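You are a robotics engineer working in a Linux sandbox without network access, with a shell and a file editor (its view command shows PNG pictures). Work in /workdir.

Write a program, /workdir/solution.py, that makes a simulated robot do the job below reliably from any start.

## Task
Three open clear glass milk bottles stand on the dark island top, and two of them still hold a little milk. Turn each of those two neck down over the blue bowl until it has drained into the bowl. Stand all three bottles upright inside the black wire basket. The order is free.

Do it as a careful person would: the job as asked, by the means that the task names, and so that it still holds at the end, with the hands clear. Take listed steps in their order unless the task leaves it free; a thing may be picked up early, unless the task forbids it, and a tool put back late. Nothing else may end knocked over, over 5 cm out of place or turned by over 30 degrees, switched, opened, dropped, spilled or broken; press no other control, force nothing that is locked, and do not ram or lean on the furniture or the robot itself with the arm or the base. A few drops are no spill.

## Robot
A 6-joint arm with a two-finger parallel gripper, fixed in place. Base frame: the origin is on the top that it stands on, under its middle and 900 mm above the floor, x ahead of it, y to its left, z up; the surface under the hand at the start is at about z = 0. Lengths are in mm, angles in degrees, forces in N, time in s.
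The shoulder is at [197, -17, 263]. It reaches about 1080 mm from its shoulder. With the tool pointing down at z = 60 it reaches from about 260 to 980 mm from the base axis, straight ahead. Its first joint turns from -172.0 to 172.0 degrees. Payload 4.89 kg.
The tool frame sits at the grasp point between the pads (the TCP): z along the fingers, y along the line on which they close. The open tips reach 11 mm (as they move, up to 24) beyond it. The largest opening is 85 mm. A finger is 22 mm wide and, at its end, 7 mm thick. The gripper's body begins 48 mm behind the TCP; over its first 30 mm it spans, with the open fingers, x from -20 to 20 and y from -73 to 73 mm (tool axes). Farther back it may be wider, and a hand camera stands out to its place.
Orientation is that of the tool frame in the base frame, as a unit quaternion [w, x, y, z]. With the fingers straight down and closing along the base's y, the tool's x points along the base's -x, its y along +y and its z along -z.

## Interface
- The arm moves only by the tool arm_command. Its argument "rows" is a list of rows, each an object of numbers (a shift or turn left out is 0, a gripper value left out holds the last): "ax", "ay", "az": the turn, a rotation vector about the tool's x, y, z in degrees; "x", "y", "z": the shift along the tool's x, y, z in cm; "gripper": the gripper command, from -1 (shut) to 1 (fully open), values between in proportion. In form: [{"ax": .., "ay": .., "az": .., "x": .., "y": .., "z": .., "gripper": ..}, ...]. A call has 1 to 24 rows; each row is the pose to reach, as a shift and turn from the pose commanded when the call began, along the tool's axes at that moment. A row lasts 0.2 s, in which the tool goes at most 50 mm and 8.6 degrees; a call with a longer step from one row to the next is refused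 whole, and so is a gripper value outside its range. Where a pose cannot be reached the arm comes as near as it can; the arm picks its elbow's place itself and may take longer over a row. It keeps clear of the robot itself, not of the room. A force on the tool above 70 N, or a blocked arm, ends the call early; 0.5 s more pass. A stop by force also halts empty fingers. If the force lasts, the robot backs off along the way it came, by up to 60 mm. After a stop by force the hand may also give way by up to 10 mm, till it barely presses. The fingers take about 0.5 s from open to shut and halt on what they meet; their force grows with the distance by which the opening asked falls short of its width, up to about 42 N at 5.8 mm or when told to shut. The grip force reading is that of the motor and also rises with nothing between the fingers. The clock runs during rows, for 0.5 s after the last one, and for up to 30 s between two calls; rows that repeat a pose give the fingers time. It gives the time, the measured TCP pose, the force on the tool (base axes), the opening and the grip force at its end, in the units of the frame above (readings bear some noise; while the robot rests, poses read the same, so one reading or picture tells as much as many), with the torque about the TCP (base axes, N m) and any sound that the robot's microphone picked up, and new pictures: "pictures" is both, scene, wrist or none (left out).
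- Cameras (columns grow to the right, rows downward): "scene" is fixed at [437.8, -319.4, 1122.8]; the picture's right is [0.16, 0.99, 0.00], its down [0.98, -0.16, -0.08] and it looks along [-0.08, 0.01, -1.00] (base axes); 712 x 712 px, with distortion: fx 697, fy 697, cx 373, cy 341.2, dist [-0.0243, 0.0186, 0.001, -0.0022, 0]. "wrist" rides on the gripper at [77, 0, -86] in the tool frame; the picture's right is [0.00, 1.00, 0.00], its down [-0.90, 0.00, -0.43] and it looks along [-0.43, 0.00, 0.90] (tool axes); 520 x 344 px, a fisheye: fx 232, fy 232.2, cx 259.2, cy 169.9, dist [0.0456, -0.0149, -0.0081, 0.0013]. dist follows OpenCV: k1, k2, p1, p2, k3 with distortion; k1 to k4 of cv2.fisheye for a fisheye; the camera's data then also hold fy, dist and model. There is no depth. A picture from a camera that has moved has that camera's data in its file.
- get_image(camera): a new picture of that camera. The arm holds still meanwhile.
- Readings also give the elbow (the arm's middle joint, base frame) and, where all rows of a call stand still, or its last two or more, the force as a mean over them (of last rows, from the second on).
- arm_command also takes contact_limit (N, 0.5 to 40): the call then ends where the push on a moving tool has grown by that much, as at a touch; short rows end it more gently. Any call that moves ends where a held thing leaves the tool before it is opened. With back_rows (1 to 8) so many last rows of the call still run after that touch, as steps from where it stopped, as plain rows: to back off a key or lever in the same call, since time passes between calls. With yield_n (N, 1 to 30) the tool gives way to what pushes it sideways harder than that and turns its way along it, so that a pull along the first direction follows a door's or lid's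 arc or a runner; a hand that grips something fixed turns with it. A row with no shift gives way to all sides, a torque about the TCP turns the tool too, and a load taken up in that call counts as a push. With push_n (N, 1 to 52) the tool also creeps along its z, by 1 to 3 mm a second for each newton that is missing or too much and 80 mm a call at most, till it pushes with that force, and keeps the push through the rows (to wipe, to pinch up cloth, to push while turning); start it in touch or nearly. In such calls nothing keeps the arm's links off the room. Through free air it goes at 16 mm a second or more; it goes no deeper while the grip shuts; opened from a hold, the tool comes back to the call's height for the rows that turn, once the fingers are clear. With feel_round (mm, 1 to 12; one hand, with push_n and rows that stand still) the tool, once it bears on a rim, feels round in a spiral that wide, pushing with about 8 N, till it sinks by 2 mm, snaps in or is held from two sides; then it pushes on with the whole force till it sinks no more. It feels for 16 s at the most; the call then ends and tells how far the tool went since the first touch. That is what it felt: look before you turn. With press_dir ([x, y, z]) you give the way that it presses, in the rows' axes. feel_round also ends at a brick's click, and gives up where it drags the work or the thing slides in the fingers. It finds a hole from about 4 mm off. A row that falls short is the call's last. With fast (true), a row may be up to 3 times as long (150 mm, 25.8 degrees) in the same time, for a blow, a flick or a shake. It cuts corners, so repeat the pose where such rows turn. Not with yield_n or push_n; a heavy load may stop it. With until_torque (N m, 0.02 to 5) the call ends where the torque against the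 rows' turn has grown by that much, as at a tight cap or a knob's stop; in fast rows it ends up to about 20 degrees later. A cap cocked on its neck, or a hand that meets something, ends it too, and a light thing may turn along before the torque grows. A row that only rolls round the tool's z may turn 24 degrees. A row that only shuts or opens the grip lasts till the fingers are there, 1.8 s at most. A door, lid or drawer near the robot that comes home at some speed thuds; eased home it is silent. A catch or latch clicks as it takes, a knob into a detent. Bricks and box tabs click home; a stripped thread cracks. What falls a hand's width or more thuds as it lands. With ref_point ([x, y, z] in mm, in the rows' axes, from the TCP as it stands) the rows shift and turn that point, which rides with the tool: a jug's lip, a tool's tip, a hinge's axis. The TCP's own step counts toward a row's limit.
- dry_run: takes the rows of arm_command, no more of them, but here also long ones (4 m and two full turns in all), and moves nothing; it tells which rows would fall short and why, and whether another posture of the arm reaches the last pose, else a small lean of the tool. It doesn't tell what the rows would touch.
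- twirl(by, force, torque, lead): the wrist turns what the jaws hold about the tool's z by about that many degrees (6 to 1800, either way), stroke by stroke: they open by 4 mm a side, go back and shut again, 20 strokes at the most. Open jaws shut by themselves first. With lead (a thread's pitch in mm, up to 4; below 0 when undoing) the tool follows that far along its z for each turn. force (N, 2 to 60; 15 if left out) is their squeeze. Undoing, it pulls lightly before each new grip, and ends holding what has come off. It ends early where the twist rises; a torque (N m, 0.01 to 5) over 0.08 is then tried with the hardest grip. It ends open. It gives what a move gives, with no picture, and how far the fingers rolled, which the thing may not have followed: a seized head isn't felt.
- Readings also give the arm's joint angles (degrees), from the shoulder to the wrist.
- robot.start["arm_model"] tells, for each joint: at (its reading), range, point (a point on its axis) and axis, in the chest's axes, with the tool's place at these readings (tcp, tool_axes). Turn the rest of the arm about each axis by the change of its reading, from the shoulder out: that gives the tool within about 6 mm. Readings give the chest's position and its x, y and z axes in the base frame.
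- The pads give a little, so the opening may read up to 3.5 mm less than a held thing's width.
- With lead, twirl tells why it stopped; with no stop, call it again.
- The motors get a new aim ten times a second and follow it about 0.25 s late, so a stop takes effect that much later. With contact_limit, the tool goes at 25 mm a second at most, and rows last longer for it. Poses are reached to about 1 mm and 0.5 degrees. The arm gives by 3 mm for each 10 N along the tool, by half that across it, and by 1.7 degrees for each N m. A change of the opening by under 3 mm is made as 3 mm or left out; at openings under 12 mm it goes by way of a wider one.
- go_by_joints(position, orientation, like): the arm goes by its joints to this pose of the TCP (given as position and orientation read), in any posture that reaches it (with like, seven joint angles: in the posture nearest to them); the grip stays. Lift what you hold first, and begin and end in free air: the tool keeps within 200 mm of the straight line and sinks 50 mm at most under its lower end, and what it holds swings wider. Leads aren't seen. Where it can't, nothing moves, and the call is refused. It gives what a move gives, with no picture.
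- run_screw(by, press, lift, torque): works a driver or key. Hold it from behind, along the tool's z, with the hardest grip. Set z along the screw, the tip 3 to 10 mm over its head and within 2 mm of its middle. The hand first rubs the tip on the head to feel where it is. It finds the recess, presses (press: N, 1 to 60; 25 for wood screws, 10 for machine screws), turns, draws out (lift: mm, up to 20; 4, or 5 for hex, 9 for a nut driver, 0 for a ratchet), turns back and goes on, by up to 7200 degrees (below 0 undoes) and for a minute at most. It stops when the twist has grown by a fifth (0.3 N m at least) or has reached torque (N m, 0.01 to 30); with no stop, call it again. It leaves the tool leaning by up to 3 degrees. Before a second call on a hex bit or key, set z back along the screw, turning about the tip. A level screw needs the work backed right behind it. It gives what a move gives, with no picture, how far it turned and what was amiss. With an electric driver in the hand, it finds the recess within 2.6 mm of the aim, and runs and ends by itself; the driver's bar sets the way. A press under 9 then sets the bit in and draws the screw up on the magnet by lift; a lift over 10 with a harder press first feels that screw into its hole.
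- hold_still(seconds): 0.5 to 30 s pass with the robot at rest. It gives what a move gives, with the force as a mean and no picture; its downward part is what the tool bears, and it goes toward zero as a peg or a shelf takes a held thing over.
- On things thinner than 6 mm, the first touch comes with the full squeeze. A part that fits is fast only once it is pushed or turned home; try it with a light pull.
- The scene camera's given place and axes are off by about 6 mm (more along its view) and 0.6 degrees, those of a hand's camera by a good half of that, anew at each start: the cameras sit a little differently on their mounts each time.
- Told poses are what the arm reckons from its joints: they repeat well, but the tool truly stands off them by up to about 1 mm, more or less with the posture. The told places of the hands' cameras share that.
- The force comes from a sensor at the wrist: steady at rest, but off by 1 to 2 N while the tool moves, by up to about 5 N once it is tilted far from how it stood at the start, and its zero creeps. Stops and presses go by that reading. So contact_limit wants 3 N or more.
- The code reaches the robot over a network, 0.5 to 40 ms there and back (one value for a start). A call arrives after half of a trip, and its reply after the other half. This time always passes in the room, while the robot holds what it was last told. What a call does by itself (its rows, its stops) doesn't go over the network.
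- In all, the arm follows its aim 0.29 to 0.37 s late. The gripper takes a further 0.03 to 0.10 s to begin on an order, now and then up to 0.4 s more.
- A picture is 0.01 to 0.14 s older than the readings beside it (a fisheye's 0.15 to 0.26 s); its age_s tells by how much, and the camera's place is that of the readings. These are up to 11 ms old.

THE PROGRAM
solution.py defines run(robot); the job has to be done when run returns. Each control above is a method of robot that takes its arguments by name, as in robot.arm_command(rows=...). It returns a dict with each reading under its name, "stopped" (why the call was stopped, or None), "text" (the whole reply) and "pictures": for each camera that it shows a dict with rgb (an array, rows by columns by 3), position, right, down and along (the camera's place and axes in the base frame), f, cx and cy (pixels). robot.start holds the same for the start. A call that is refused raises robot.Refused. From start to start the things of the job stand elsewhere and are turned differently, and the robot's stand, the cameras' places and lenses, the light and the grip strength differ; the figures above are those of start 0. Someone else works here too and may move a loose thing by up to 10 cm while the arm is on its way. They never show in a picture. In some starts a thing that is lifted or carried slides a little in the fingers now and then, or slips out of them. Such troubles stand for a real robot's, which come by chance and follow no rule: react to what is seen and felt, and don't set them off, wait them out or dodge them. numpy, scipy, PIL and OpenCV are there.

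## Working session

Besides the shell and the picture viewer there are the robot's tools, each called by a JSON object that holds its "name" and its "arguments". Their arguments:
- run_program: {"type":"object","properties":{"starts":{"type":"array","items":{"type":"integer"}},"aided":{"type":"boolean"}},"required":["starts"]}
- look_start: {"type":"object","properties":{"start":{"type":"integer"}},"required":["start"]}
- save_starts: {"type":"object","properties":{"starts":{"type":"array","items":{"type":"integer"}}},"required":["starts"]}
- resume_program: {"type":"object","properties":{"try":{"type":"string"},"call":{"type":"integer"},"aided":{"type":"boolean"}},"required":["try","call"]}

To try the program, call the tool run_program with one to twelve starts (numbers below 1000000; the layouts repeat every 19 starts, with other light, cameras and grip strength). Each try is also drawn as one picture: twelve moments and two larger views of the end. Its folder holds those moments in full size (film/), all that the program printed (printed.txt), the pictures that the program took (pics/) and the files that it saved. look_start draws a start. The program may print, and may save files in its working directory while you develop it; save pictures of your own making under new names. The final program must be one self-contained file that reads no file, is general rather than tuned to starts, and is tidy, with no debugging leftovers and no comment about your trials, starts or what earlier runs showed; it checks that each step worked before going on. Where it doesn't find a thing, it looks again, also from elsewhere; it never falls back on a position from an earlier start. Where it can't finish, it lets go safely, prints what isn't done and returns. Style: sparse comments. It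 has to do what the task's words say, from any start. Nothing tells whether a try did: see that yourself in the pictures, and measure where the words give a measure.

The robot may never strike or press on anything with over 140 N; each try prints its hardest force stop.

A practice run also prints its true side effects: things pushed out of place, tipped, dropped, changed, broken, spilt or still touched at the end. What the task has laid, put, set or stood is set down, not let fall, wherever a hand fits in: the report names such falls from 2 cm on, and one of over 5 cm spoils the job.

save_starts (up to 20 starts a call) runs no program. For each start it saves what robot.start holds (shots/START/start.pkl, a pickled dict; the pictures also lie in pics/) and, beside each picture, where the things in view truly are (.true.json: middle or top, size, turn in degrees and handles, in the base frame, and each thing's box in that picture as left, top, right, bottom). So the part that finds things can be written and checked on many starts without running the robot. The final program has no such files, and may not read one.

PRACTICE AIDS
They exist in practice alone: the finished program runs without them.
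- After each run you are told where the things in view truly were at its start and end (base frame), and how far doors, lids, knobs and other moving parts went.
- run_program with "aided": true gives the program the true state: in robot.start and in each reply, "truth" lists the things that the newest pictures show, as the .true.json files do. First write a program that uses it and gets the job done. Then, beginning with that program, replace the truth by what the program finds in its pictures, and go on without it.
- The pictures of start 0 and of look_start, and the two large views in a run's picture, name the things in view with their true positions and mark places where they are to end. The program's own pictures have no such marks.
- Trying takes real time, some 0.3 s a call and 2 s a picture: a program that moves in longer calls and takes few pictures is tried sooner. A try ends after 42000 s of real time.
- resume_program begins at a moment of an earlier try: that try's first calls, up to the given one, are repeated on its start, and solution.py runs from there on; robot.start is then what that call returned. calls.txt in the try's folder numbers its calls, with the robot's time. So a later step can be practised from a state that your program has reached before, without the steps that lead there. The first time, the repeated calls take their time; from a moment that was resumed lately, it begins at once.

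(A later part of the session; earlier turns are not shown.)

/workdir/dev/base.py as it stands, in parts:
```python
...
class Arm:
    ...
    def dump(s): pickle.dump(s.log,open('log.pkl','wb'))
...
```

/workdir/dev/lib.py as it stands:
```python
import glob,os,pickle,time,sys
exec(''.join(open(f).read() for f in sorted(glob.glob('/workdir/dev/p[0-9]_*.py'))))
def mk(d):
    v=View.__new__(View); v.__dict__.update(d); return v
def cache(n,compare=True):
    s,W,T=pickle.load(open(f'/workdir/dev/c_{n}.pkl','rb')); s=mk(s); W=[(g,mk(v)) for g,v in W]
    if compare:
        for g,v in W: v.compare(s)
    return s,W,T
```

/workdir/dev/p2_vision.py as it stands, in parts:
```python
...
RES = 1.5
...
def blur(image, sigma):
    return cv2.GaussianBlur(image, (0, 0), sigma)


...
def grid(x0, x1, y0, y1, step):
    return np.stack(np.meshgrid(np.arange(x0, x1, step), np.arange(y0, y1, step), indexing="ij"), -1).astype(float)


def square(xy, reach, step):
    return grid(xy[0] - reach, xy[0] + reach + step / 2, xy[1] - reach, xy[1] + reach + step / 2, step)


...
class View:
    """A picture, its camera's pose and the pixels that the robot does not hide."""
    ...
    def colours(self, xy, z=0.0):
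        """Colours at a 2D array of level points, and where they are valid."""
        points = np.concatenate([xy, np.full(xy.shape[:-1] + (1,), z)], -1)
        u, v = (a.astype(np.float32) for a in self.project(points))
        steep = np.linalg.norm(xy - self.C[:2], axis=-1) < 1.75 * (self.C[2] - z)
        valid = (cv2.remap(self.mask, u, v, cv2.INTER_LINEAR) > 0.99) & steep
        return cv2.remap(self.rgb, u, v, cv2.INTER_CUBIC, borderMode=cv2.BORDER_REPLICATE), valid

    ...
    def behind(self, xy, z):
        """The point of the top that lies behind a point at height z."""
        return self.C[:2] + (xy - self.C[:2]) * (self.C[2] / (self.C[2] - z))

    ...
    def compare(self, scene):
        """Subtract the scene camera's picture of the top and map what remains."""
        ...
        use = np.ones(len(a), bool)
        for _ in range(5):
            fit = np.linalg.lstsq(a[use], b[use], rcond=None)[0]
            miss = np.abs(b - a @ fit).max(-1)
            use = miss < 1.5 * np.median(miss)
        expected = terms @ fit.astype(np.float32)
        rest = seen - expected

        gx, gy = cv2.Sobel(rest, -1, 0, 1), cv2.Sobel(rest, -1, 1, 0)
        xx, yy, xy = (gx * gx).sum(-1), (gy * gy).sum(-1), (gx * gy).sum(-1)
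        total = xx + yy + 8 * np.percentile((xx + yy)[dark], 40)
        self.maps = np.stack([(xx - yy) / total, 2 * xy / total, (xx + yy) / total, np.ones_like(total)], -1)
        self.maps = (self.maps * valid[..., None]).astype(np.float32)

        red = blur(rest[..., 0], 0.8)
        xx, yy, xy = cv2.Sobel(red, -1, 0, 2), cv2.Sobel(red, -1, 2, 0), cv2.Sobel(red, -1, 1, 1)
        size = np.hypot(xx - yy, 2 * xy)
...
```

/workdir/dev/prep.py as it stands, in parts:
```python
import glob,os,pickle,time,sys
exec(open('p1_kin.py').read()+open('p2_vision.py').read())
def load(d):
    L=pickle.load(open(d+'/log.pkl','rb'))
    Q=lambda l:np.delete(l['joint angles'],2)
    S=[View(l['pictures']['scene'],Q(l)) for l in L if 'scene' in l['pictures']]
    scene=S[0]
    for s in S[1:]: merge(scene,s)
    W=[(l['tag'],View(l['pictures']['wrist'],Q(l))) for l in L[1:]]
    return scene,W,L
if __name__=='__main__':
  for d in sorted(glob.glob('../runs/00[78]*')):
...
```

View /workdir/dev/a.png

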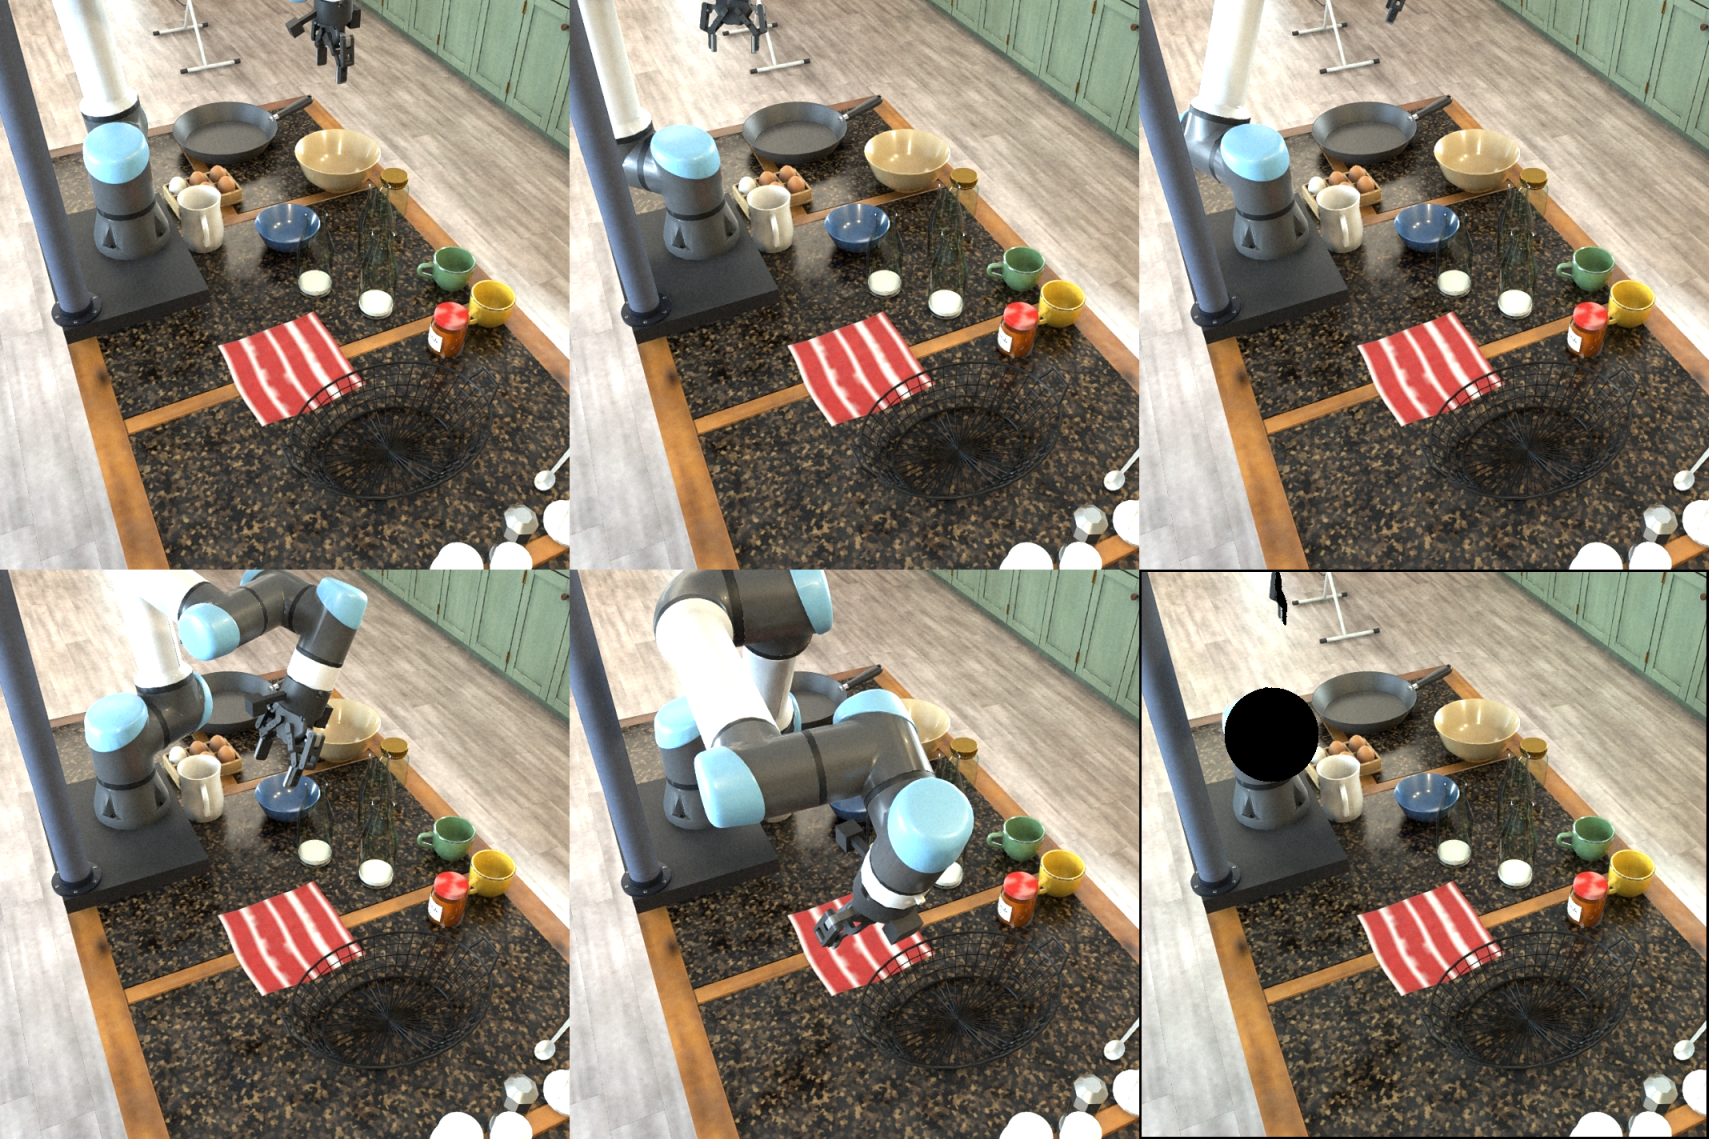

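```bash
cd /workdir/dev; cat > t1.py <<'EOF'
from lib import *
ims=[]
for n in range(19,38):
    s,W,T=cache(n,False)
    print(n,s.C.round(),s.R[:,2].round(2),s.rgb.shape[:2],round(s.lens['f']),s.lens['model'],'| W',W[0][1].rgb.shape[:2],round(W[0][1].lens['f']),(s.C-s.told[0]).round())
    ims.append(cv2.resize(np.clip(s.rgb*1.3,0,255),(356,356),interpolation=cv2.INTER_AREA))
ims.append(ims[0]*0)
a=np.vstack([np.hstack(ims[i:i+5]) for i in range(0,20,5)])
cv2.imwrite('a.png',a[...,::-1].astype(np.uint8))
EOF
python t1.py
```

```text
19 [  -87. -1165.   996.] [ 0.3   0.68 -0.66] (712, 712) 874 radial | W (344, 520) 232 [ 9.  2. -0.]
20 [ 415.  177. 1162.] [-0.11 -0.09 -0.99] (712, 712) 611 radial | W (344, 520) 232 [-1.  1. -1.]
21 [ 585. -385. 1128.] [-0.32  0.13 -0.94] (712, 712) 668 radial | W (344, 520) 232 [ 1. -1. -8.]
22 [ 280. -341. 1139.] [ 0.15  0.05 -0.99] (712, 712) 799 radial | W (344, 520) 232 [ -2.  -7. -10.]
23 [ 734. -242. 1065.] [-0.36 -0.04 -0.93] (712, 712) 646 radial | W (344, 520) 232 [ 2.  0. -1.]
24 [ 549. -272. 1140.] [-0.27 -0.05 -0.96] (712, 712) 717 radial | W (344, 520) 232 [-5.  2.  7.]
25 [ 524. -154. 1111.] [-0.25  0.01 -0.97] (712, 712) 547 radial | W (344, 520) 232 [-2. -5. -3.]
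26 [ 426. -224. 1140.] [-0.14  0.03 -0.99] (712, 712) 637 radial | W (344, 520) 232 [  2.  -0. -10.]
27 [ 538. -258. 1188.] [-0.19 -0.   -0.98] (712, 712) 560 radial | W (344, 520) 232 [8. 1. 7.]
28 [ 583.   -7. 1116.] [-0.34 -0.17 -0.93] (712, 712) 593 radial | W (344, 520) 232 [-12.  -8.  -8.]
29 [ 607. -230. 1105.] [-0.32  0.05 -0.95] (712, 712) 616 radial | W (344, 520) 232 [-0.  6. -0.]
30 [ 450. -214. 1162.] [-0.12  0.03 -0.99] (712, 712) 541 radial | W (344, 520) 232 [ 5. -2.  4.]
31 [ 626.  -96. 1113.] [-0.34 -0.07 -0.94] (712, 712) 539 radial | W (344, 520) 232 [-1.  1.  8.]
32 [ 450. -206. 1158.] [-0.13 -0.05 -0.99] (712, 712) 722 radial | W (344, 520) 232 [-1. -1.  5.]
33 [ 578.  -64. 1125.] [-0.3  -0.05 -0.95] (712, 712) 526 radial | W (344, 520) 232 [-7.  0.  1.]
34 [ 463. -145. 1130.] [-0.21 -0.03 -0.98] (712, 712) 530 radial | W (344, 520) 232 [-1. -1.  5.]
35 [ 769.   92. 1159.] [-0.22 -0.14 -0.97] (712, 712) 626 radial | W (344, 520) 232 [-5.  8.  1.]
36 [ 635. -386. 1112.] [-0.3   0.09 -0.95] (712, 712) 675 radial | W (344, 520) 232 [ -6.   7. -25.]
37 [ 715.   11. 1190.] [-0.23 -0.13 -0.96] (712, 712) 594 radial | W (344, 520) 232 [-4.  1.  2.]
```

View /workdir/dev/a.png

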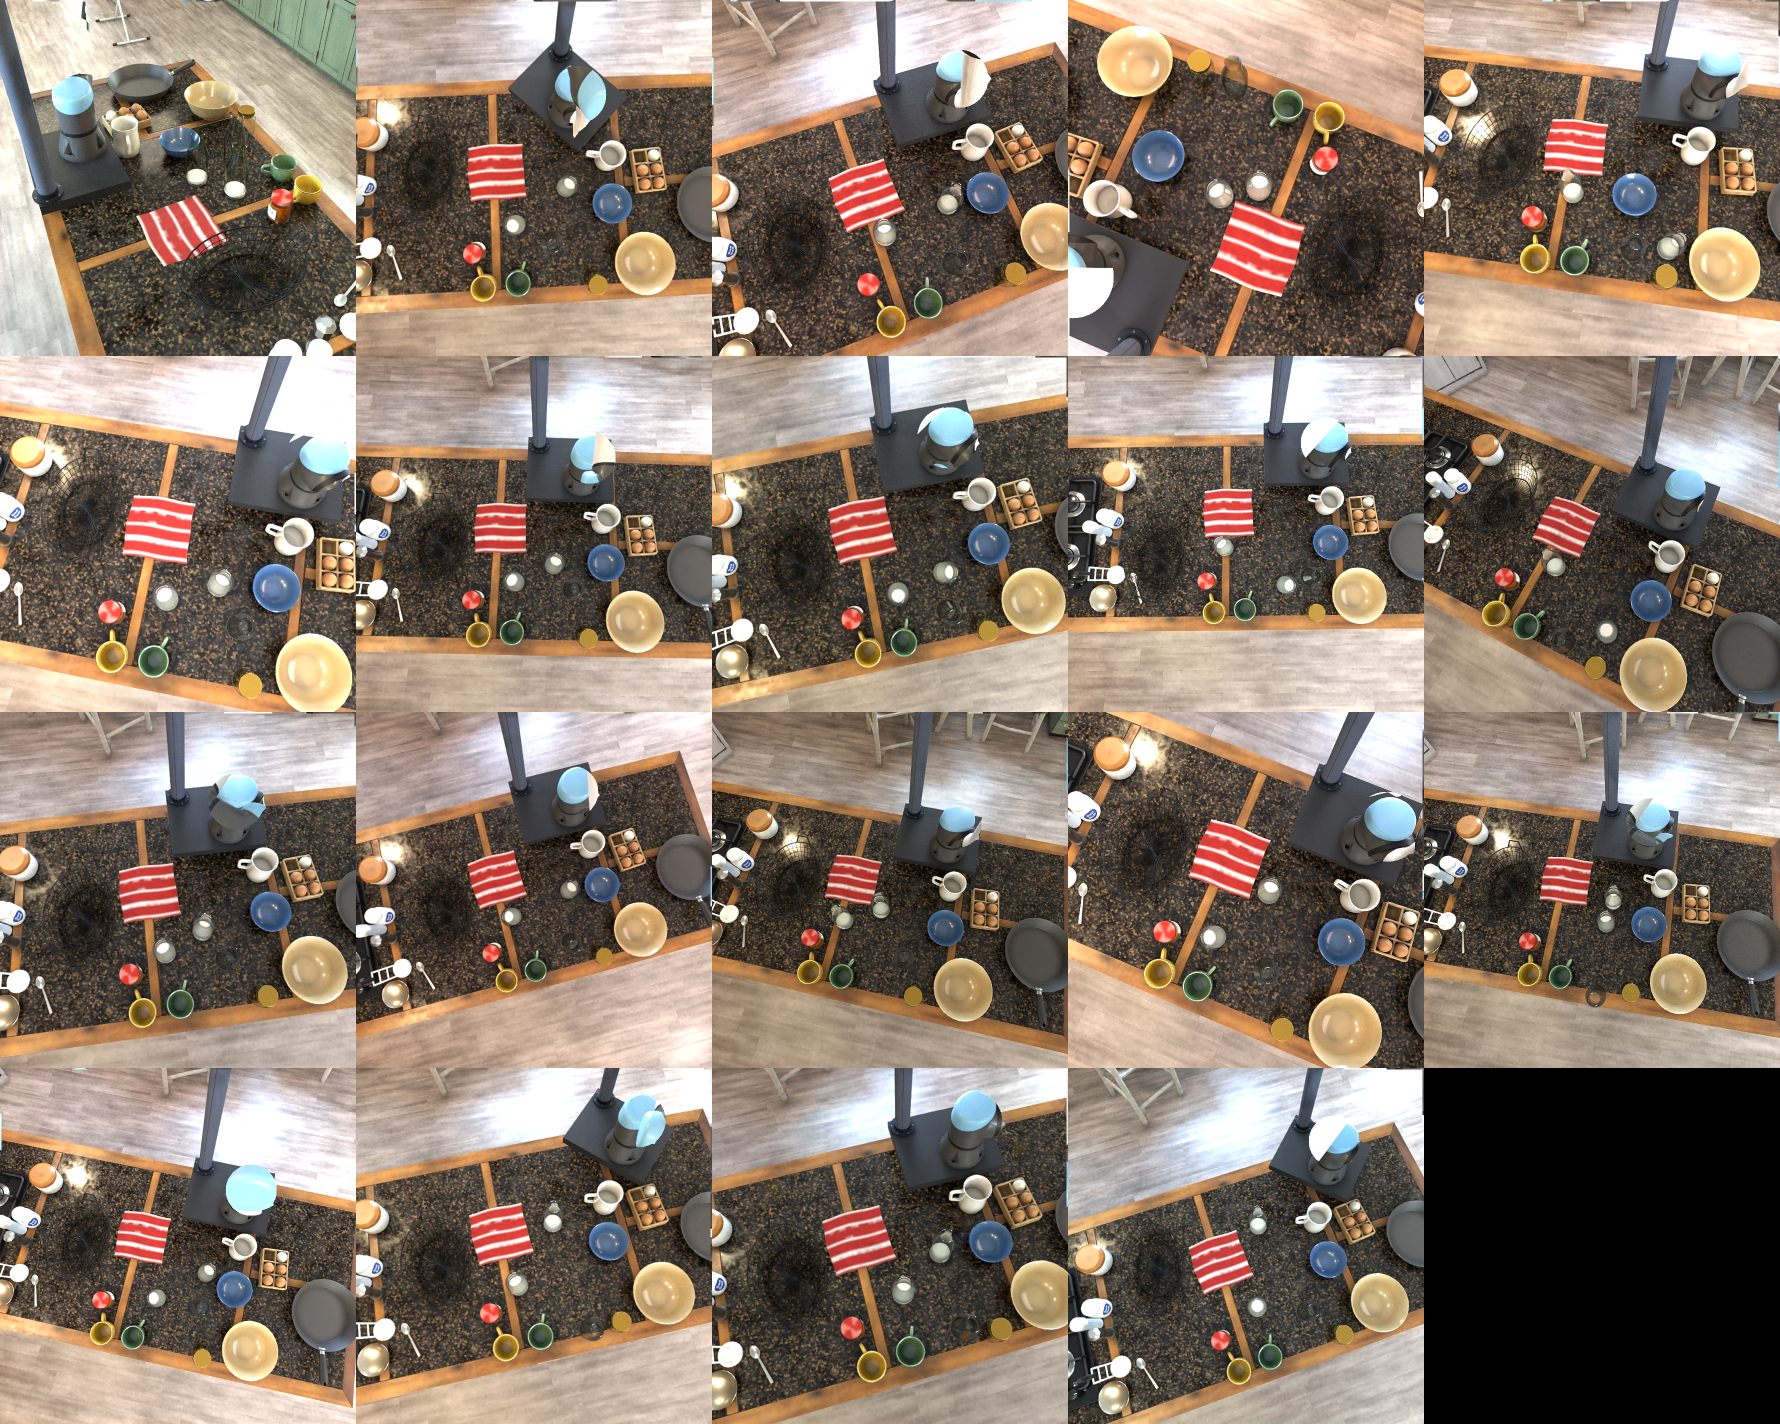

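```bash
cd /workdir/dev; cat > t2.py <<'EOF'
from lib import *
def outline(C, xy, r_off=0.):
    """ground points, normals (complex) and weights of a bottle's outline as seen from C"""
    p=(xy[...,0]+1j*xy[...,1]-(C[0]+1j*C[1])).astype(np.complex64)[...,None]
    D=np.abs(p)+1e-3; u=p/D
    z=np.tile(np.arange(8,186,9,dtype=np.float32),2); side=np.repeat(np.float32([-1,1]),len(z)//2)
    r=np.interp(z,BOTTLE_Z,BOTTLE_R).astype(np.float32); slope=(np.interp(z+1,BOTTLE_Z,BOTTLE_R)-r).astype(np.float32)
    c=np.clip(-(r+slope*np.float32(C[2]-z))/D,-1,1); s=np.sqrt(1-c*c)
    n=u*(c+1j*side*s); w=np.minimum(1,s*D/np.float32(C[2]-z)/.7)*(np.abs(c)<.95)
    ring=np.exp(1j*np.radians(np.arange(0,360,22.5))).astype(np.complex64); foot=-np.exp(1j*np.radians(np.arange(-75,76,15))).astype(np.complex64)
    n=np.concatenate([n,u*ring,u*foot],-1); w=np.concatenate([w,np.ones(w.shape[:-1]+(len(ring)+len(foot),),np.float32)],-1)
    r=np.r_[r+r_off,[20.5]*len(ring),[36]*len(foot)].astype(np.float32); z=np.r_[z,[188]*len(ring),[2]*len(foot)]
    P=(p+r*n)*np.float32(C[2]/(C[2]-z))+np.complex64(C[0]+1j*C[1])
    part=np.r_[np.digitize(z[:len(side)],[60,110,160]),[4]*len(ring),[5]*len(foot)]
    return np.stack([P.real,P.imag],-1),n,w,part
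def parts(views,xy,soft=False,C=None):
    S=np.zeros(xy.shape[:-1]+(6,),np.float32); Wt=S.copy()
    for v in views:
        near=np.linalg.norm(xy-v.C[:2],axis=-1)<620
        if not near.any(): continue
        P,n,w,part=outline(v.C if C is None else C,xy[near]); m=v.at(v.soft if soft else v.maps,P); n2=n*n
        H=np.eye(6,dtype=np.float32)[part]
        S[near]+=((m[...,0]*n2.real+m[...,1]*n2.imag)*w)@H; Wt[near]+=(m[...,3]*w)@H
    return S,Wt
def total(views,xy,soft=False):
    S,Wt=parts(views,xy,soft); return S.sum(-1)/(Wt.sum(-1)+20)
def refine(f,xy,steps):
    for reach,st in steps:
        c=square(xy,reach,st).reshape(-1,2); s=f(c); xy=c[s.argmax()]
    return xy,s.max()
if __name__=='__main__':
  out=[]
  for n in range(19,38):
    s,W,T=cache(n); V=[v for g,v in W if g=='survey']
    for v in V: v.soft=blur(v.maps,1.2)
    t=time.time()
    G=grid(150,900,-620,520,4); m=total(V,G,True); t=time.time()-t
    row=[]
    for k in range(25):
        i,j=np.unravel_index(m.argmax(),m.shape); m0=m[i,j]; cv2.circle(m,(int(j),int(i)),7,-9,-1)
        xy,sc=refine(lambda c:total(V,c),G[i,j],[(4.5,1.5),(1,.5)])
        S,Wt=parts(V,xy[None]); S2,W2=parts(V,xy[None],C=s.C)
        d=xy-T['bottles']; b=np.linalg.norm(d,axis=1).argmin()
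        out.append(dict(n=n,k=k,xy=xy,sc=sc,S=S[0],W=Wt[0],S2=S2[0],W2=W2[0],b=b,d=d[b]))
        if np.linalg.norm(d[b])<8: row.append(f'{b}:#{k} {d[b]} {sc:.2f}')
    print(n,round(t,1),row,'false',round(max(o['sc'] for o in out if o['n']==n and np.linalg.norm(o['d'])>8),2),flush=True)
  pickle.dump(out,open('cands.pkl','wb'))
EOF
python t2.py
```

```text
19 1.3 ['1:#1 [-1.5 -0.5] 0.34', '0:#2 [1.5 2. ] 0.35', '2:#6 [ 1.5 -2. ] 0.21'] false 0.35
20 0.9 ['0:#1 [ 0.5 -1. ] 0.37', '1:#3 [-0.5 -1.5] 0.34', '2:#6 [-0.5  1. ] 0.28'] false 0.38
21 0.9 ['0:#1 [-1.  2.] 0.38', '1:#4 [-0.5  0. ] 0.34', '2:#5 [ 0.5 -1. ] 0.31'] false 0.39
22 0.9 ['2:#0 [-0.5  0. ] 0.43', '0:#1 [0.  0.5] 0.42', '1:#2 [0. 0.] 0.39'] false 0.32
23 0.9 ['1:#0 [-2.5 -4. ] 0.35', '0:#2 [1. 4.] 0.31', '2:#5 [ 1.  -1.5] 0.28'] false 0.33
24 0.9 ['1:#0 [ 0.5 -1.5] 0.35', '0:#3 [0.5 0. ] 0.36', '2:#4 [0.5 0. ] 0.31'] false 0.37
25 0.9 ['0:#0 [1.  0.5] 0.39', '1:#1 [1.5 0.5] 0.35', '2:#5 [ 1. -2.] 0.27'] false 0.34
26 1.0 ['0:#0 [-2.  3.] 0.35', '1:#1 [-1.5  0. ] 0.35', '2:#5 [ 0. -1.] 0.28'] false 0.3
27 0.9 ['0:#0 [0.5 0. ] 0.41', '1:#1 [-0.5 -1. ] 0.42', '2:#6 [1.  0.5] 0.30'] false 0.33
28 1.0 ['1:#0 [0. 0.] 0.37', '0:#2 [ 0. -1.] 0.31', '2:#5 [ 1.5 -2. ] 0.31'] false 0.32
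29 0.9 ['0:#0 [-1.  -0.5] 0.39', '1:#1 [-0.5 -2.5] 0.35', '2:#5 [ 0.5 -3. ] 0.26'] false 0.33
30 0.9 ['0:#0 [-0.5  1. ] 0.43', '1:#1 [0.  0.5] 0.42', '2:#3 [0. 0.] 0.29'] false 0.3
31 0.8 ['0:#0 [-1.5 -2. ] 0.37', '1:#1 [-1.5 -3. ] 0.37', '2:#4 [ 0. -1.] 0.31'] false 0.33
32 0.8 ['0:#0 [0.5 0.5] 0.33', '1:#1 [0.5 0. ] 0.33', '2:#6 [ 2. -1.] 0.22'] false 0.32
33 0.7 ['1:#0 [-0.5  0. ] 0.44', '2:#1 [0.  0.5] 0.44', '0:#2 [-1.   0.5] 0.39'] false 0.31
34 0.8 ['1:#0 [-0.5  0. ] 0.45', '0:#1 [-0.5  0. ] 0.45', '2:#5 [ 0. -1.] 0.29'] false 0.29
35 0.8 ['0:#0 [-2.  1.] 0.42', '2:#1 [0. 0.] 0.38', '1:#3 [-0.5 -0.5] 0.39'] false 0.37
36 0.9 ['0:#2 [-2.5  3. ] 0.34', '1:#4 [-3.5 -3. ] 0.24', '2:#6 [ 1.  -1.5] 0.24'] false 0.36
37 0.9 ['0:#0 [-0.5  0.5] 0.45', '1:#2 [0. 0.] 0.33', '2:#5 [ 0.  -0.5] 0.27'] false 0.36
```

```bash
cd /workdir/dev; cat > t3.py <<'EOF'
import pickle,numpy as np
np.set_printoptions(precision=2,suppress=True,linewidth=200)
O=pickle.load(open('cands.pkl','rb'))
F=lambda o:np.r_[o['S']/(o['W']+4),o['S2']/(o['W2']+4)]
X=np.array([F(o) for o in O]); y=np.array([np.linalg.norm(o['d'])<8 for o in O])
print('true  mean',X[y].mean(0),'\n min',X[y].min(0)); print('false mean',X[~y].mean(0),'\n max',X[~y].max(0))
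for o in sorted([o for o in O if np.linalg.norm(o['d'])>8],key=lambda o:-o['sc'])[:8]: print('F',o['n'],o['xy'],round(o['sc'],2),F(o),o['W'].round())
for o in sorted([o for o in O if np.linalg.norm(o['d'])<8],key=lambda o:o['sc'])[:6]: print('T',o['n'],o['xy'],round(o['sc'],2),F(o),o['W'].round())
for name,s in [('min4',X[:,[1,2,3,4]].min(1)),('min6',X[:,:6].min(1)),('geo',np.exp(np.log(np.clip(X[:,:6],.02,1)).mean(1))),('geo234',np.exp(np.log(np.clip(X[:,[1,2,3,4]],.02,1)).mean(1))),('geo+',np.exp(np.log(np.clip(X[:,[1,2,3,4,10]],.02,1)).mean(1)))]:
    print(name,np.sort(s[y])[:6],np.sort(s[~y])[-6:])
EOF
python t3.py
```

```text
true  mean [0.35 0.37 0.31 0.3  0.2  0.43 0.3  0.24 0.02 0.15 0.32 0.37] 
 min [ 0.2   0.17  0.14  0.09  0.02  0.05  0.01 -0.06 -0.31 -0.18 -0.11  0.01]
false mean [ 0.24  0.17  0.06  0.04  0.06  0.3   0.16  0.1   0.02 -0.02  0.    0.26] 
 max [0.7  0.55 0.49 0.49 0.45 0.81 0.7  0.72 0.51 0.45 0.3  0.74]
F 21 [ 535.5 -455.5] 0.39 [ 0.4   0.25 -0.01 -0.01 -0.04  0.81  0.38  0.33  0.    0.22  0.02  0.62] [31. 33. 17.  8. 20. 59.]
F 20 [ 770.5 -374. ] 0.38 [ 0.7   0.36 -0.02 -0.09 -0.08  0.48  0.47  0.68  0.    0.    0.    0.42] [30. 11.  6.  6. 16. 59.]
F 35 [810.5 105. ] 0.37 [0.34 0.43 0.02 0.12 0.03 0.59 0.17 0.15 0.   0.08 0.06 0.64] [50. 48. 14.  8. 20. 61.]
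F 24 [ 652.5 -359. ] 0.37 [ 0.48  0.27  0.14 -0.06 -0.04  0.65  0.35  0.2   0.    0.04  0.07  0.49] [40. 24. 13.  8. 32. 65.]
F 37 [812.5 107.5] 0.36 [ 0.37  0.39  0.07  0.01 -0.    0.55  0.47  0.53  0.    0.13  0.22  0.59] [50. 47. 10.  6. 18. 64.]
F 37 [901.  28.] 0.36 [ 0.45  0.38 -0.01  0.04  0.1   0.56  0.53  0.63  0.    0.11  0.18  0.59] [37. 25. 13.  8. 16. 44.]
F 21 [ 659. -421.] 0.36 [ 0.41  0.55  0.04 -0.05 -0.06  0.56  0.45  0.43  0.    0.06  0.18  0.6 ] [39. 22.  9.  7. 25. 55.]
F 36 [ 651.5 -354.5] 0.36 [ 0.5   0.38  0.11 -0.05  0.02  0.53  0.    0.    0.    0.02  0.09  0.62] [43. 25. 14.  8. 32. 68.]
T 19 [ 542.5 -162. ] 0.21 [ 0.32  0.32  0.27  0.2   0.15  0.05  0.11  0.13  0.19  0.13 -0.11  0.01] [79. 61. 29. 15. 48. 93.]
T 32 [ 532. -131.] 0.22 [0.31 0.29 0.18 0.16 0.21 0.09 0.05 0.11 0.   0.03 0.13 0.11] [75. 70. 35. 14. 48. 92.]
T 36 [ 628.  -176.5] 0.24 [ 0.24  0.37  0.34  0.32  0.13  0.13  0.11  0.15  0.   -0.18 -0.02  0.02] [72. 63. 33. 18. 51. 85.]
T 36 [ 468.5 -325. ] 0.24 [0.22 0.23 0.21 0.09 0.02 0.45 0.12 0.17 0.   0.1  0.38 0.29] [60. 58. 37. 19. 50. 82.]
T 29 [530.5 -83. ] 0.26 [0.3  0.29 0.23 0.24 0.18 0.26 0.03 0.05 0.   0.07 0.17 0.05] [73. 73. 49. 28. 75. 82.]
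T 37 [609.  160.5] 0.27 [0.3  0.43 0.3  0.25 0.17 0.17 0.37 0.2  0.   0.2  0.14 0.26] [69. 57. 34. 15. 48. 77.]
min4 [0.02 0.06 0.07 0.1  0.1  0.1 ] [0.12 0.14 0.14 0.15 0.16 0.19]
min6 [0.02 0.05 0.06 0.07 0.09 0.1 ] [0.1  0.1  0.1  0.1  0.13 0.14]
geo [0.15 0.19 0.19 0.23 0.24 0.25] [0.18 0.18 0.19 0.19 0.19 0.2 ]
geo234 [0.1  0.18 0.19 0.19 0.2  0.2 ] [0.2  0.2  0.2  0.24 0.24 0.27]
geo+ [0.13 0.14 0.16 0.17 0.17 0.17] [0.15 0.15 0.15 0.16 0.17 0.21]
```

```bash
cd /workdir/dev; cat > t1.py <<'EOF'
from lib import *
import re
src=open('p2_vision.py').read().replace("        gx, gy = cv2.Sobel(rest","        self.seen,self.exp=seen,expected\n        gx, gy = cv2.Sobel(rest")
exec(src)
def mk(d):
    v=View.__new__(View); v.__dict__.update(d); return v
rows=[]
for n in (32,36,29):
    s,W,T=pickle.load(open(f'c_{n}.pkl','rb')); s=mk(s); b=T['bottles'][2]
    V=[mk(v) for g,v in W if g=='survey']; V=[v for v in V if v.colours(b[None,None])[1].all()]
    V.sort(key=lambda v:abs(np.linalg.norm(v.C[:2]-b)-190))
    row=[]
    for v in V[:2]:
        v.compare(s); hp=lambda a:blur(a[...,0],.7)-blur(a[...,0],4)
        a,e=hp(v.seen),hp(v.exp); g=blur(a*e,3)/(blur(e*e,3)+1)
        c=(b+v.behind(b,190))/2; i,j=((c-v.origin)/RES).astype(int); sl=np.s_[max(i-95,0):i+95,max(j-95,0):j+95]
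        row+=[v.seen[sl]*2,128+4*(v.seen-v.exp)[sl],np.repeat(g[sl][...,None]*200,3,-1)]
    rows.append(np.hstack([cv2.resize(r,(290,290)) for r in row]))
cv2.imwrite('a.png',np.clip(np.vstack(rows),0,255)[...,::-1].astype(np.uint8))
EOF
python t1.py
```

```text
(no output)
```

View /workdir/dev/a.png

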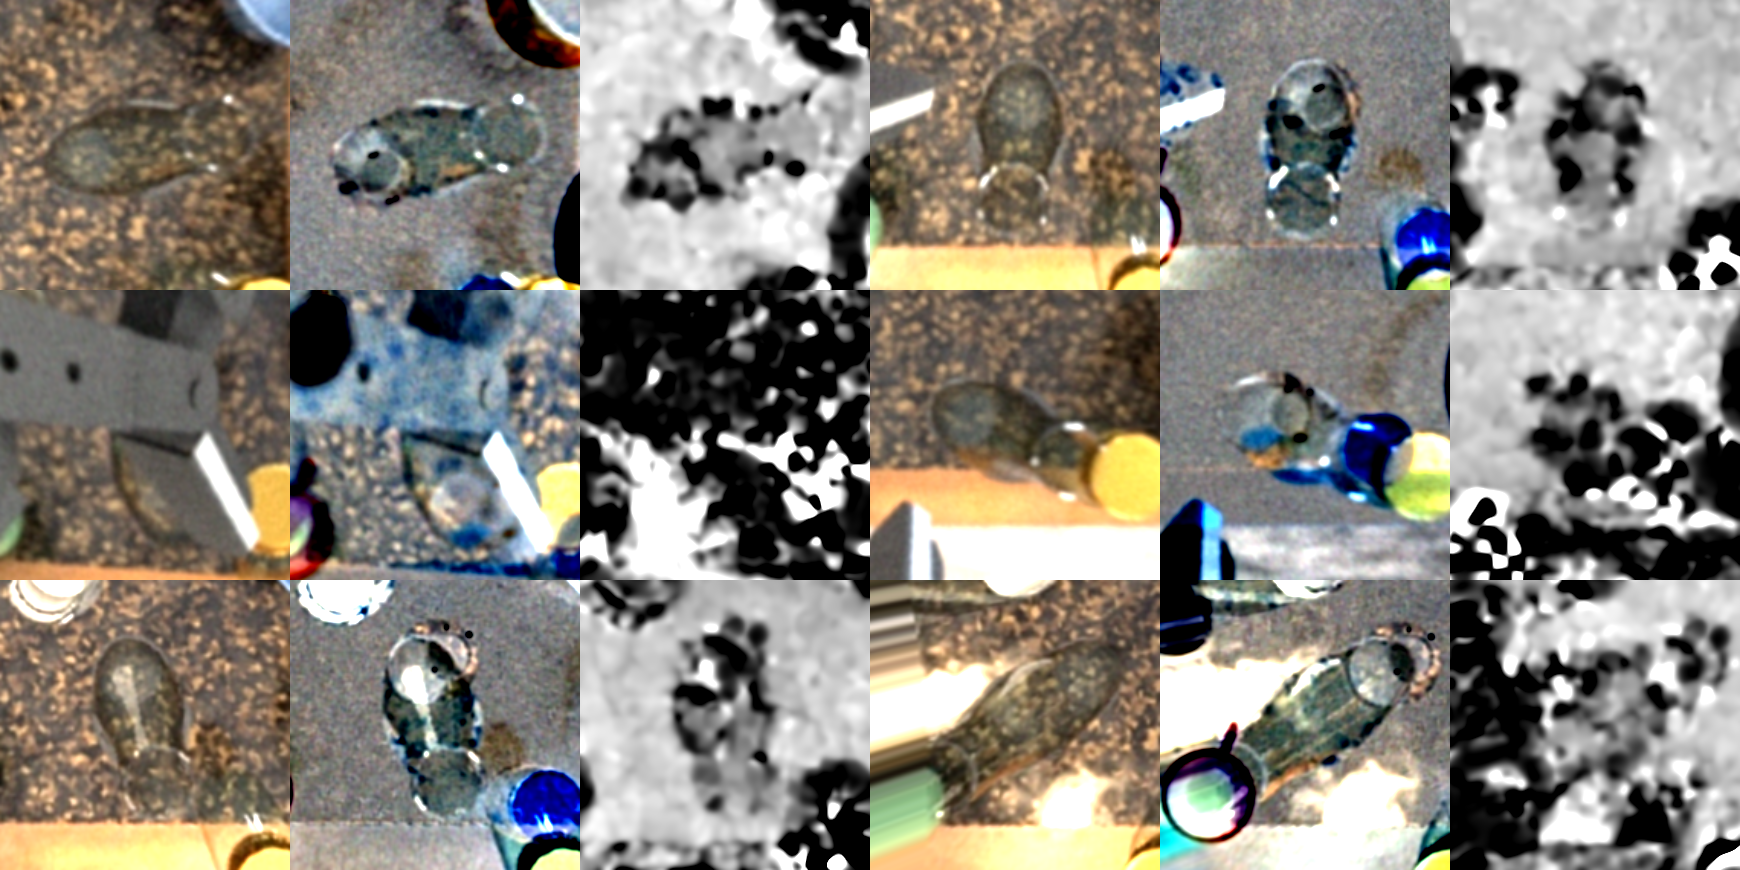

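```bash
cd /workdir/dev; cat > t4.py <<'EOF'
from lib import *
from t2 import outline
np.set_printoptions(precision=2,suppress=True,linewidth=200)
offs=np.arange(-6,4.1,1.)
acc={}
for n in range(19,38):
    s,W,T=cache(n); V=[v for g,v in W if g=='survey']
    for k,b in enumerate(T['bottles']):
        for v in V:
            if np.linalg.norm(b-v.C[:2])>500: continue
            P,nn,w,part=outline(v.C,b[None]); z=np.r_[np.tile(np.arange(8,186,9),2),[188]*16,[2]*11]
            for i,o in enumerate(offs):
                Q=P+np.stack([nn.real,nn.imag],-1)*(o*v.C[2]/(v.C[2]-z))[:,None]
                m=v.at(v.maps,Q); n2=nn*nn; sc=((m[...,0]*n2.real+m[...,1]*n2.imag)*w)[0]; ww=(m[...,3]*w)[0]
                key=z.copy(); key[40:56]=200+np.abs((np.arange(16)+8)%16-8)//2
                key[:40]=key[:40]//18*18
                for kk in np.unique(key):
                    a=acc.setdefault((kk,k==2),np.zeros((2,len(offs)))); a[0,i]+=sc[key==kk].sum(); a[1,i]+=ww[key==kk].sum()
print(offs)
for kk in sorted({k for k,_ in acc}): print(kk,acc[kk,False][0]/acc[kk,False][1],acc[kk,True][0]/acc[kk,True][1])
EOF
python t4.py
```

```text
[-6. -5. -4. -3. -2. -1.  0.  1.  2.  3.  4.]
0 [0.17 0.19 0.25 0.32 0.41 0.48 0.48 0.42 0.32 0.23 0.17] [0.27 0.34 0.45 0.51 0.47 0.36 0.27 0.2  0.15 0.11 0.09]
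2 [0.55 0.55 0.5  0.43 0.4  0.45 0.53 0.58 0.56 0.48 0.38] [0.23 0.28 0.3  0.29 0.26 0.23 0.19 0.16 0.12 0.09 0.06]
18 [0.38 0.47 0.52 0.52 0.49 0.44 0.37 0.29 0.2  0.13 0.1 ] [0.21 0.27 0.43 0.55 0.56 0.45 0.31 0.22 0.16 0.1  0.07]
36 [0.37 0.39 0.37 0.33 0.29 0.26 0.25 0.2  0.13 0.07 0.03] [0.18 0.16 0.27 0.44 0.53 0.51 0.41 0.29 0.16 0.08 0.04]
54 [0.36 0.39 0.39 0.37 0.35 0.37 0.36 0.29 0.16 0.07 0.03] [0.22 0.14 0.17 0.32 0.46 0.51 0.46 0.34 0.18 0.07 0.03]
72 [0.35 0.34 0.3  0.29 0.32 0.37 0.39 0.33 0.19 0.07 0.02] [0.2  0.14 0.16 0.26 0.38 0.44 0.44 0.34 0.19 0.07 0.03]
90 [0.2  0.18 0.19 0.21 0.25 0.31 0.34 0.28 0.17 0.08 0.04] [0.16 0.15 0.21 0.28 0.32 0.35 0.36 0.29 0.17 0.07 0.04]
108 [0.29 0.35 0.4  0.38 0.33 0.32 0.33 0.29 0.17 0.07 0.03] [0.31 0.33 0.35 0.36 0.36 0.36 0.37 0.34 0.22 0.1  0.05]
126 [0.3  0.3  0.36 0.39 0.36 0.32 0.31 0.25 0.14 0.05 0.02] [0.24 0.27 0.33 0.37 0.36 0.35 0.38 0.34 0.21 0.1  0.06]
144 [0.26 0.26 0.27 0.3  0.31 0.3  0.29 0.25 0.18 0.11 0.06] [0.2  0.2  0.21 0.25 0.28 0.32 0.34 0.31 0.22 0.13 0.07]
162 [0.19 0.21 0.21 0.24 0.28 0.32 0.34 0.26 0.14 0.06 0.02] [0.21 0.16 0.15 0.21 0.31 0.39 0.41 0.32 0.16 0.06 0.02]
200 [0.12 0.12 0.11 0.12 0.16 0.19 0.16 0.11 0.1  0.12 0.11] [-0.01  0.02  0.07  0.12  0.21  0.24  0.18  0.14  0.15  0.14  0.09]
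201 [0.09 0.07 0.09 0.14 0.23 0.26 0.2  0.12 0.13 0.19 0.16] [-0.    0.02  0.05  0.13  0.22  0.24  0.17  0.11  0.14  0.15  0.12]
202 [0.07 0.15 0.23 0.24 0.19 0.16 0.21 0.21 0.22 0.21 0.14] [0.09 0.12 0.14 0.17 0.15 0.12 0.21 0.23 0.23 0.21 0.13]
203 [-0.04 -0.    0.07  0.12  0.1   0.11  0.16  0.16  0.08  0.   -0.04] [ 0.01  0.05  0.12  0.12  0.09  0.1   0.18  0.18  0.1   0.01 -0.03]
204 [0.06 0.12 0.18 0.18 0.18 0.22 0.26 0.22 0.12 0.09 0.06] [ 0.08  0.11  0.15  0.16  0.19  0.21  0.23  0.2   0.11  0.03 -0.01]
```

```bash
cd /workdir/dev; cat > t2.py <<'EOF'
from lib import *
np.set_printoptions(precision=2,suppress=True,linewidth=200)
EZ,ER=np.array([(0,34),(25,34.5),(60,36.2),(110,37),(160,21.8),(190,21.8)]).T
def outline(C, xy):
    p=(xy[...,0]+1j*xy[...,1]-(C[0]+1j*C[1])).astype(np.complex64)[...,None]
    D=np.abs(p)+1e-3; u=p/D
    z=np.tile(np.arange(24,186,8,dtype=np.float32),2); side=np.repeat(np.float32([-1,1]),len(z)//2)
    r=np.interp(z,EZ,ER).astype(np.float32); slope=(np.interp(z+1,EZ,ER)-r).astype(np.float32)
    c=np.clip(-(r+slope*np.float32(C[2]-z))/D,-1,1); s=np.sqrt(1-c*c)
    n=u*(c+1j*side*s); w=np.minimum(1,s*D/np.float32(C[2]-z)/.7)*(np.abs(c)<.95)
    ring=np.exp(1j*np.radians(np.arange(0,360,22.5))).astype(np.complex64)
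    n=np.concatenate([n,u*ring],-1); w=np.concatenate([w,np.ones(w.shape[:-1]+(len(ring),),np.float32)],-1)
    r=np.r_[r,20.7-.9*ring.real].astype(np.float32); z=np.r_[z,[188]*len(ring)]
    k=np.float32(C[2]/(C[2]-z))
    P=(p+r*n)*k+np.complex64(C[0]+1j*C[1])
    part=np.r_[np.digitize(z[:len(side)],[65,112,160]),[4]*len(ring)]
    return P,n,k,w,part
XY=lambda P:np.stack([P.real,P.imag],-1)
def parts(views,xy,soft=False):
    S=np.zeros(xy.shape[:-1]+(5,),np.float32); Wt=S.copy(); O=S.copy()
    for v in views:
        near=np.linalg.norm(xy-v.C[:2],axis=-1)<560
        if not near.any(): continue
        P,n,k,w,part=outline(v.C,xy[near]); M=v.soft if soft else v.maps; m=v.at(M,XY(P)); o=v.at(M,XY(P+4.5*k*n)); n2=n*n
        H=np.eye(5,dtype=np.float32)[part]; w=w*m[...,3]*o[...,3]
        S[near]+=((m[...,0]*n2.real+m[...,1]*n2.imag)*w)@H; O[near]+=((o[...,0]*n2.real+o[...,1]*n2.imag)*w)@H; Wt[near]+=w@H
    return S,O,Wt
def total(views,xy,soft=False):
    S,O,Wt=parts(views,xy,soft); return (S-O*[1,1,1,1,0]).sum(-1)/(Wt.sum(-1)+20)
def refine(f,xy,steps):
    for reach,st in steps:
        c=square(xy,reach,st).reshape(-1,2); s=f(c); xy=c[s.argmax()]
    return xy,s.max()
def solid(views,xy):
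    out=[]
    for z in (40,60,80,100):
        c=[v.colours(xy+grid(-14,15,-14,15,7),z) for v in views]; c=np.concatenate([a[ok] for a,ok in c]); out.append(np.percentile(c.max(-1),30) if len(c) else 255)
    return out
if __name__=='__main__':
  out=[]
  for n in range(19,38):
    s,W,T=cache(n); V=[v for g,v in W if g=='survey']
    for v in V: v.soft=blur(v.maps,1.)
    t=time.time()
    G=grid(150,900,-620,520,4); m=total(V,G,True); t=time.time()-t
    row=[]
    for k in range(20):
        i,j=np.unravel_index(m.argmax(),m.shape); m0=m[i,j]; cv2.circle(m,(int(j),int(i)),7,-9,-1)
        xy,sc=refine(lambda c:total(V,c),G[i,j],[(4.5,1.5),(1,.5)])
        S,O,Wt=parts(V,xy[None])
        d=xy-T['bottles']; b=np.linalg.norm(d,axis=1).argmin()
        out.append(dict(n=n,k=k,xy=xy,sc=sc,S=S[0],O=O[0],W=Wt[0],b=b,d=d[b],solid=solid(V,xy)))
        if np.linalg.norm(d[b])<8: row.append(f'{b}:#{k} {d[b]} {sc:.2f}')
    print(n,round(t,1),*row,'false',round(max(o['sc'] for o in out if o['n']==n and np.linalg.norm(o['d'])>8),2),flush=True)
  pickle.dump(out,open('cands.pkl','wb'))
EOF
python t2.py
cat > t3.py <<'EOF'
import pickle,numpy as np
np.set_printoptions(precision=2,suppress=True,linewidth=200)
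O=pickle.load(open('cands.pkl','rb'))
F=lambda o:(o['S']-o['O']*[1,1,1,1,0])/(o['W']+4)
X=np.array([F(o) for o in O]); y=np.array([np.linalg.norm(o['d'])<8 for o in O])
print('true  mean',X[y].mean(0),'\n min',X[y].min(0)); print('false mean',X[~y].mean(0),'\n max',X[~y].max(0))
G=lambda X:np.exp(np.log(np.clip(X,0,1)+.04).mean(-1))-.04
for o in sorted([o for o in O if np.linalg.norm(o['d'])>8],key=lambda o:-G(F(o)))[:6]: print('F',o['n'],o['xy'],round(o['sc'],2),F(o),o['W'].round(),np.round(o['solid']))
for o in sorted([o for o in O if np.linalg.norm(o['d'])<8],key=lambda o:G(F(o)))[:5]: print('T',o['n'],o['xy'],round(o['sc'],2),F(o),o['W'].round(),np.round(o['solid']))
for name,s in [('min',X.min(1)),('geo',G(X))]:
    print(name,np.sort(s[y])[:6],np.sort(s[~y])[-6:])
EOF
python t3.py
```

```text
19 1.4 2:#0 [0.5 1. ] 0.30 0:#1 [1. 1.] 0.24 1:#2 [ 1.5 -1. ] 0.20 false 0.18
20 1.1 1:#0 [-0.5 -0.5] 0.30 2:#1 [0.5 0.5] 0.33 0:#2 [ 0.  -0.5] 0.24 false 0.26
21 1.2 0:#0 [ 0. -1.] 0.28 1:#1 [ 0. -1.] 0.31 2:#2 [ 0. -1.] 0.30 false 0.19
22 1.2 2:#0 [-0.5  0.5] 0.47 1:#1 [-0.5  0. ] 0.31 0:#2 [0. 0.] 0.33 false 0.25
23 1.1 1:#0 [2. 0.] 0.25 0:#1 [1. 0.] 0.23 2:#3 [ 1.5 -1.5] 0.30 false 0.2
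24 1.1 2:#0 [0.5 0. ] 0.36 1:#1 [ 0.  -1.5] 0.31 0:#3 [1. 0.] 0.26 false 0.33
25 1.2 0:#0 [1.  0.5] 0.24 2:#1 [ 1.5 -0.5] 0.26 1:#2 [0.5 0. ] 0.25 false 0.19
26 1.2 2:#0 [ 0.  -1.5] 0.35 0:#1 [ 0.  -0.5] 0.26 1:#2 [ 0. -1.] 0.27 false 0.22
27 1.1 0:#0 [0.5 1. ] 0.26 1:#1 [0.5 0. ] 0.29 2:#2 [0.5 0. ] 0.31 false 0.18
28 1.1 2:#0 [ 1. -1.] 0.39 1:#1 [0.5 0. ] 0.29 0:#3 [ 0.  -1.5] 0.23 false 0.25
29 1.2 0:#0 [-0.5 -1. ] 0.35 2:#1 [-0.5 -1.5] 0.31 1:#2 [-0.5 -2.5] 0.26 false 0.25
30 1.3 2:#0 [0. 1.] 0.35 0:#1 [-0.5  1. ] 0.30 1:#2 [0. 1.] 0.32 false 0.2
31 1.2 0:#0 [1.5 0. ] 0.28 2:#1 [ 0. -1.] 0.39 1:#2 [ 1.  -0.5] 0.29 false 0.19
32 1.2 1:#0 [0.5 1. ] 0.27 2:#1 [0.5 1. ] 0.29 0:#2 [0.  0.5] 0.22 false 0.19
33 1.1 2:#0 [-0.5  0.5] 0.48 1:#1 [-0.5  0. ] 0.30 0:#2 [-1.   0.5] 0.23 false 0.19
34 1.2 1:#0 [0. 0.] 0.31 2:#1 [-0.5  0.5] 0.36 0:#2 [-0.5  0.5] 0.31 false 0.19
35 1.2 2:#0 [-1.  0.] 0.51 1:#1 [ 0.  -0.5] 0.28 0:#2 [-1.  0.] 0.27 false 0.26
36 1.2 2:#0 [ 1. -1.] 0.30 1:#1 [ 0.5 -1.5] 0.20 0:#2 [ 0.5 -1. ] 0.21 false 0.17
37 1.3 2:#0 [-0.5  0. ] 0.38 1:#1 [0.5 0. ] 0.28 0:#2 [0. 0.] 0.34 false 0.2
true  mean [0.33 0.37 0.31 0.28 0.21] 
 min [0.13 0.17 0.1  0.01 0.11]
false mean [0.18 0.16 0.11 0.13 0.13] 
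 max [0.65 0.63 0.71 0.63 0.51]
F 35 [ 833.5 -582. ] 0.26 [0.2  0.24 0.28 0.4  0.3 ] [20.  8.  8.  4.  6.] [77. 83. 78. 80.]
F 20 [ 837. -278.] 0.22 [0.2  0.14 0.51 0.27 0.06] [43. 13.  7.  3.  3.] [59. 58. 59. 58.]
F 35 [ 861.5 -496.5] 0.21 [0.16 0.36 0.29 0.14 0.12] [24. 13. 11.  8. 12.] [61. 62. 82. 73.]
F 29 [ 537.  -398.5] 0.22 [0.35 0.22 0.13 0.22 0.1 ] [38. 25. 22.  8. 27.] [155. 183. 202. 202.]
F 20 [ 749.  -413.5] 0.19 [0.03 0.36 0.14 0.29 0.26] [14.  5.  4.  3. 11.] [69. 66. 56. 50.]
F 37 [ 840. -586.] 0.2 [0.22 0.27 0.08 0.18 0.22] [19.  8. 11.  8. 16.] [68. 71. 67. 60.]
T 19 [ 471.5 -301. ] 0.2 [0.26 0.27 0.19 0.04 0.11] [65. 56. 39. 22. 43.] [206.  95.  67.  64.]
T 32 [ 307.  -209.5] 0.22 [0.28 0.33 0.23 0.01 0.12] [79. 54. 43. 27. 50.] [200.  72.  56.  60.]
T 36 [ 472.5 -323.5] 0.2 [0.26 0.25 0.15 0.23 0.12] [57. 48. 42. 23. 45.] [174.  78.  63.  58.]
T 36 [ 372.5 -166. ] 0.21 [0.18 0.28 0.1  0.27 0.26] [84. 59. 48. 20. 39.] [170.  55.  50.  48.]
T 23 [569. -66.] 0.23 [0.21 0.17 0.32 0.27 0.2 ] [71. 58. 62. 41. 92.] [158.  54.  49.  50.]
min [0.01 0.04 0.1  0.11 0.11 0.12] [0.11 0.11 0.11 0.11 0.12 0.2 ]
geo [0.15 0.15 0.19 0.21 0.23 0.23] [0.18 0.18 0.19 0.2  0.2  0.28]
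```

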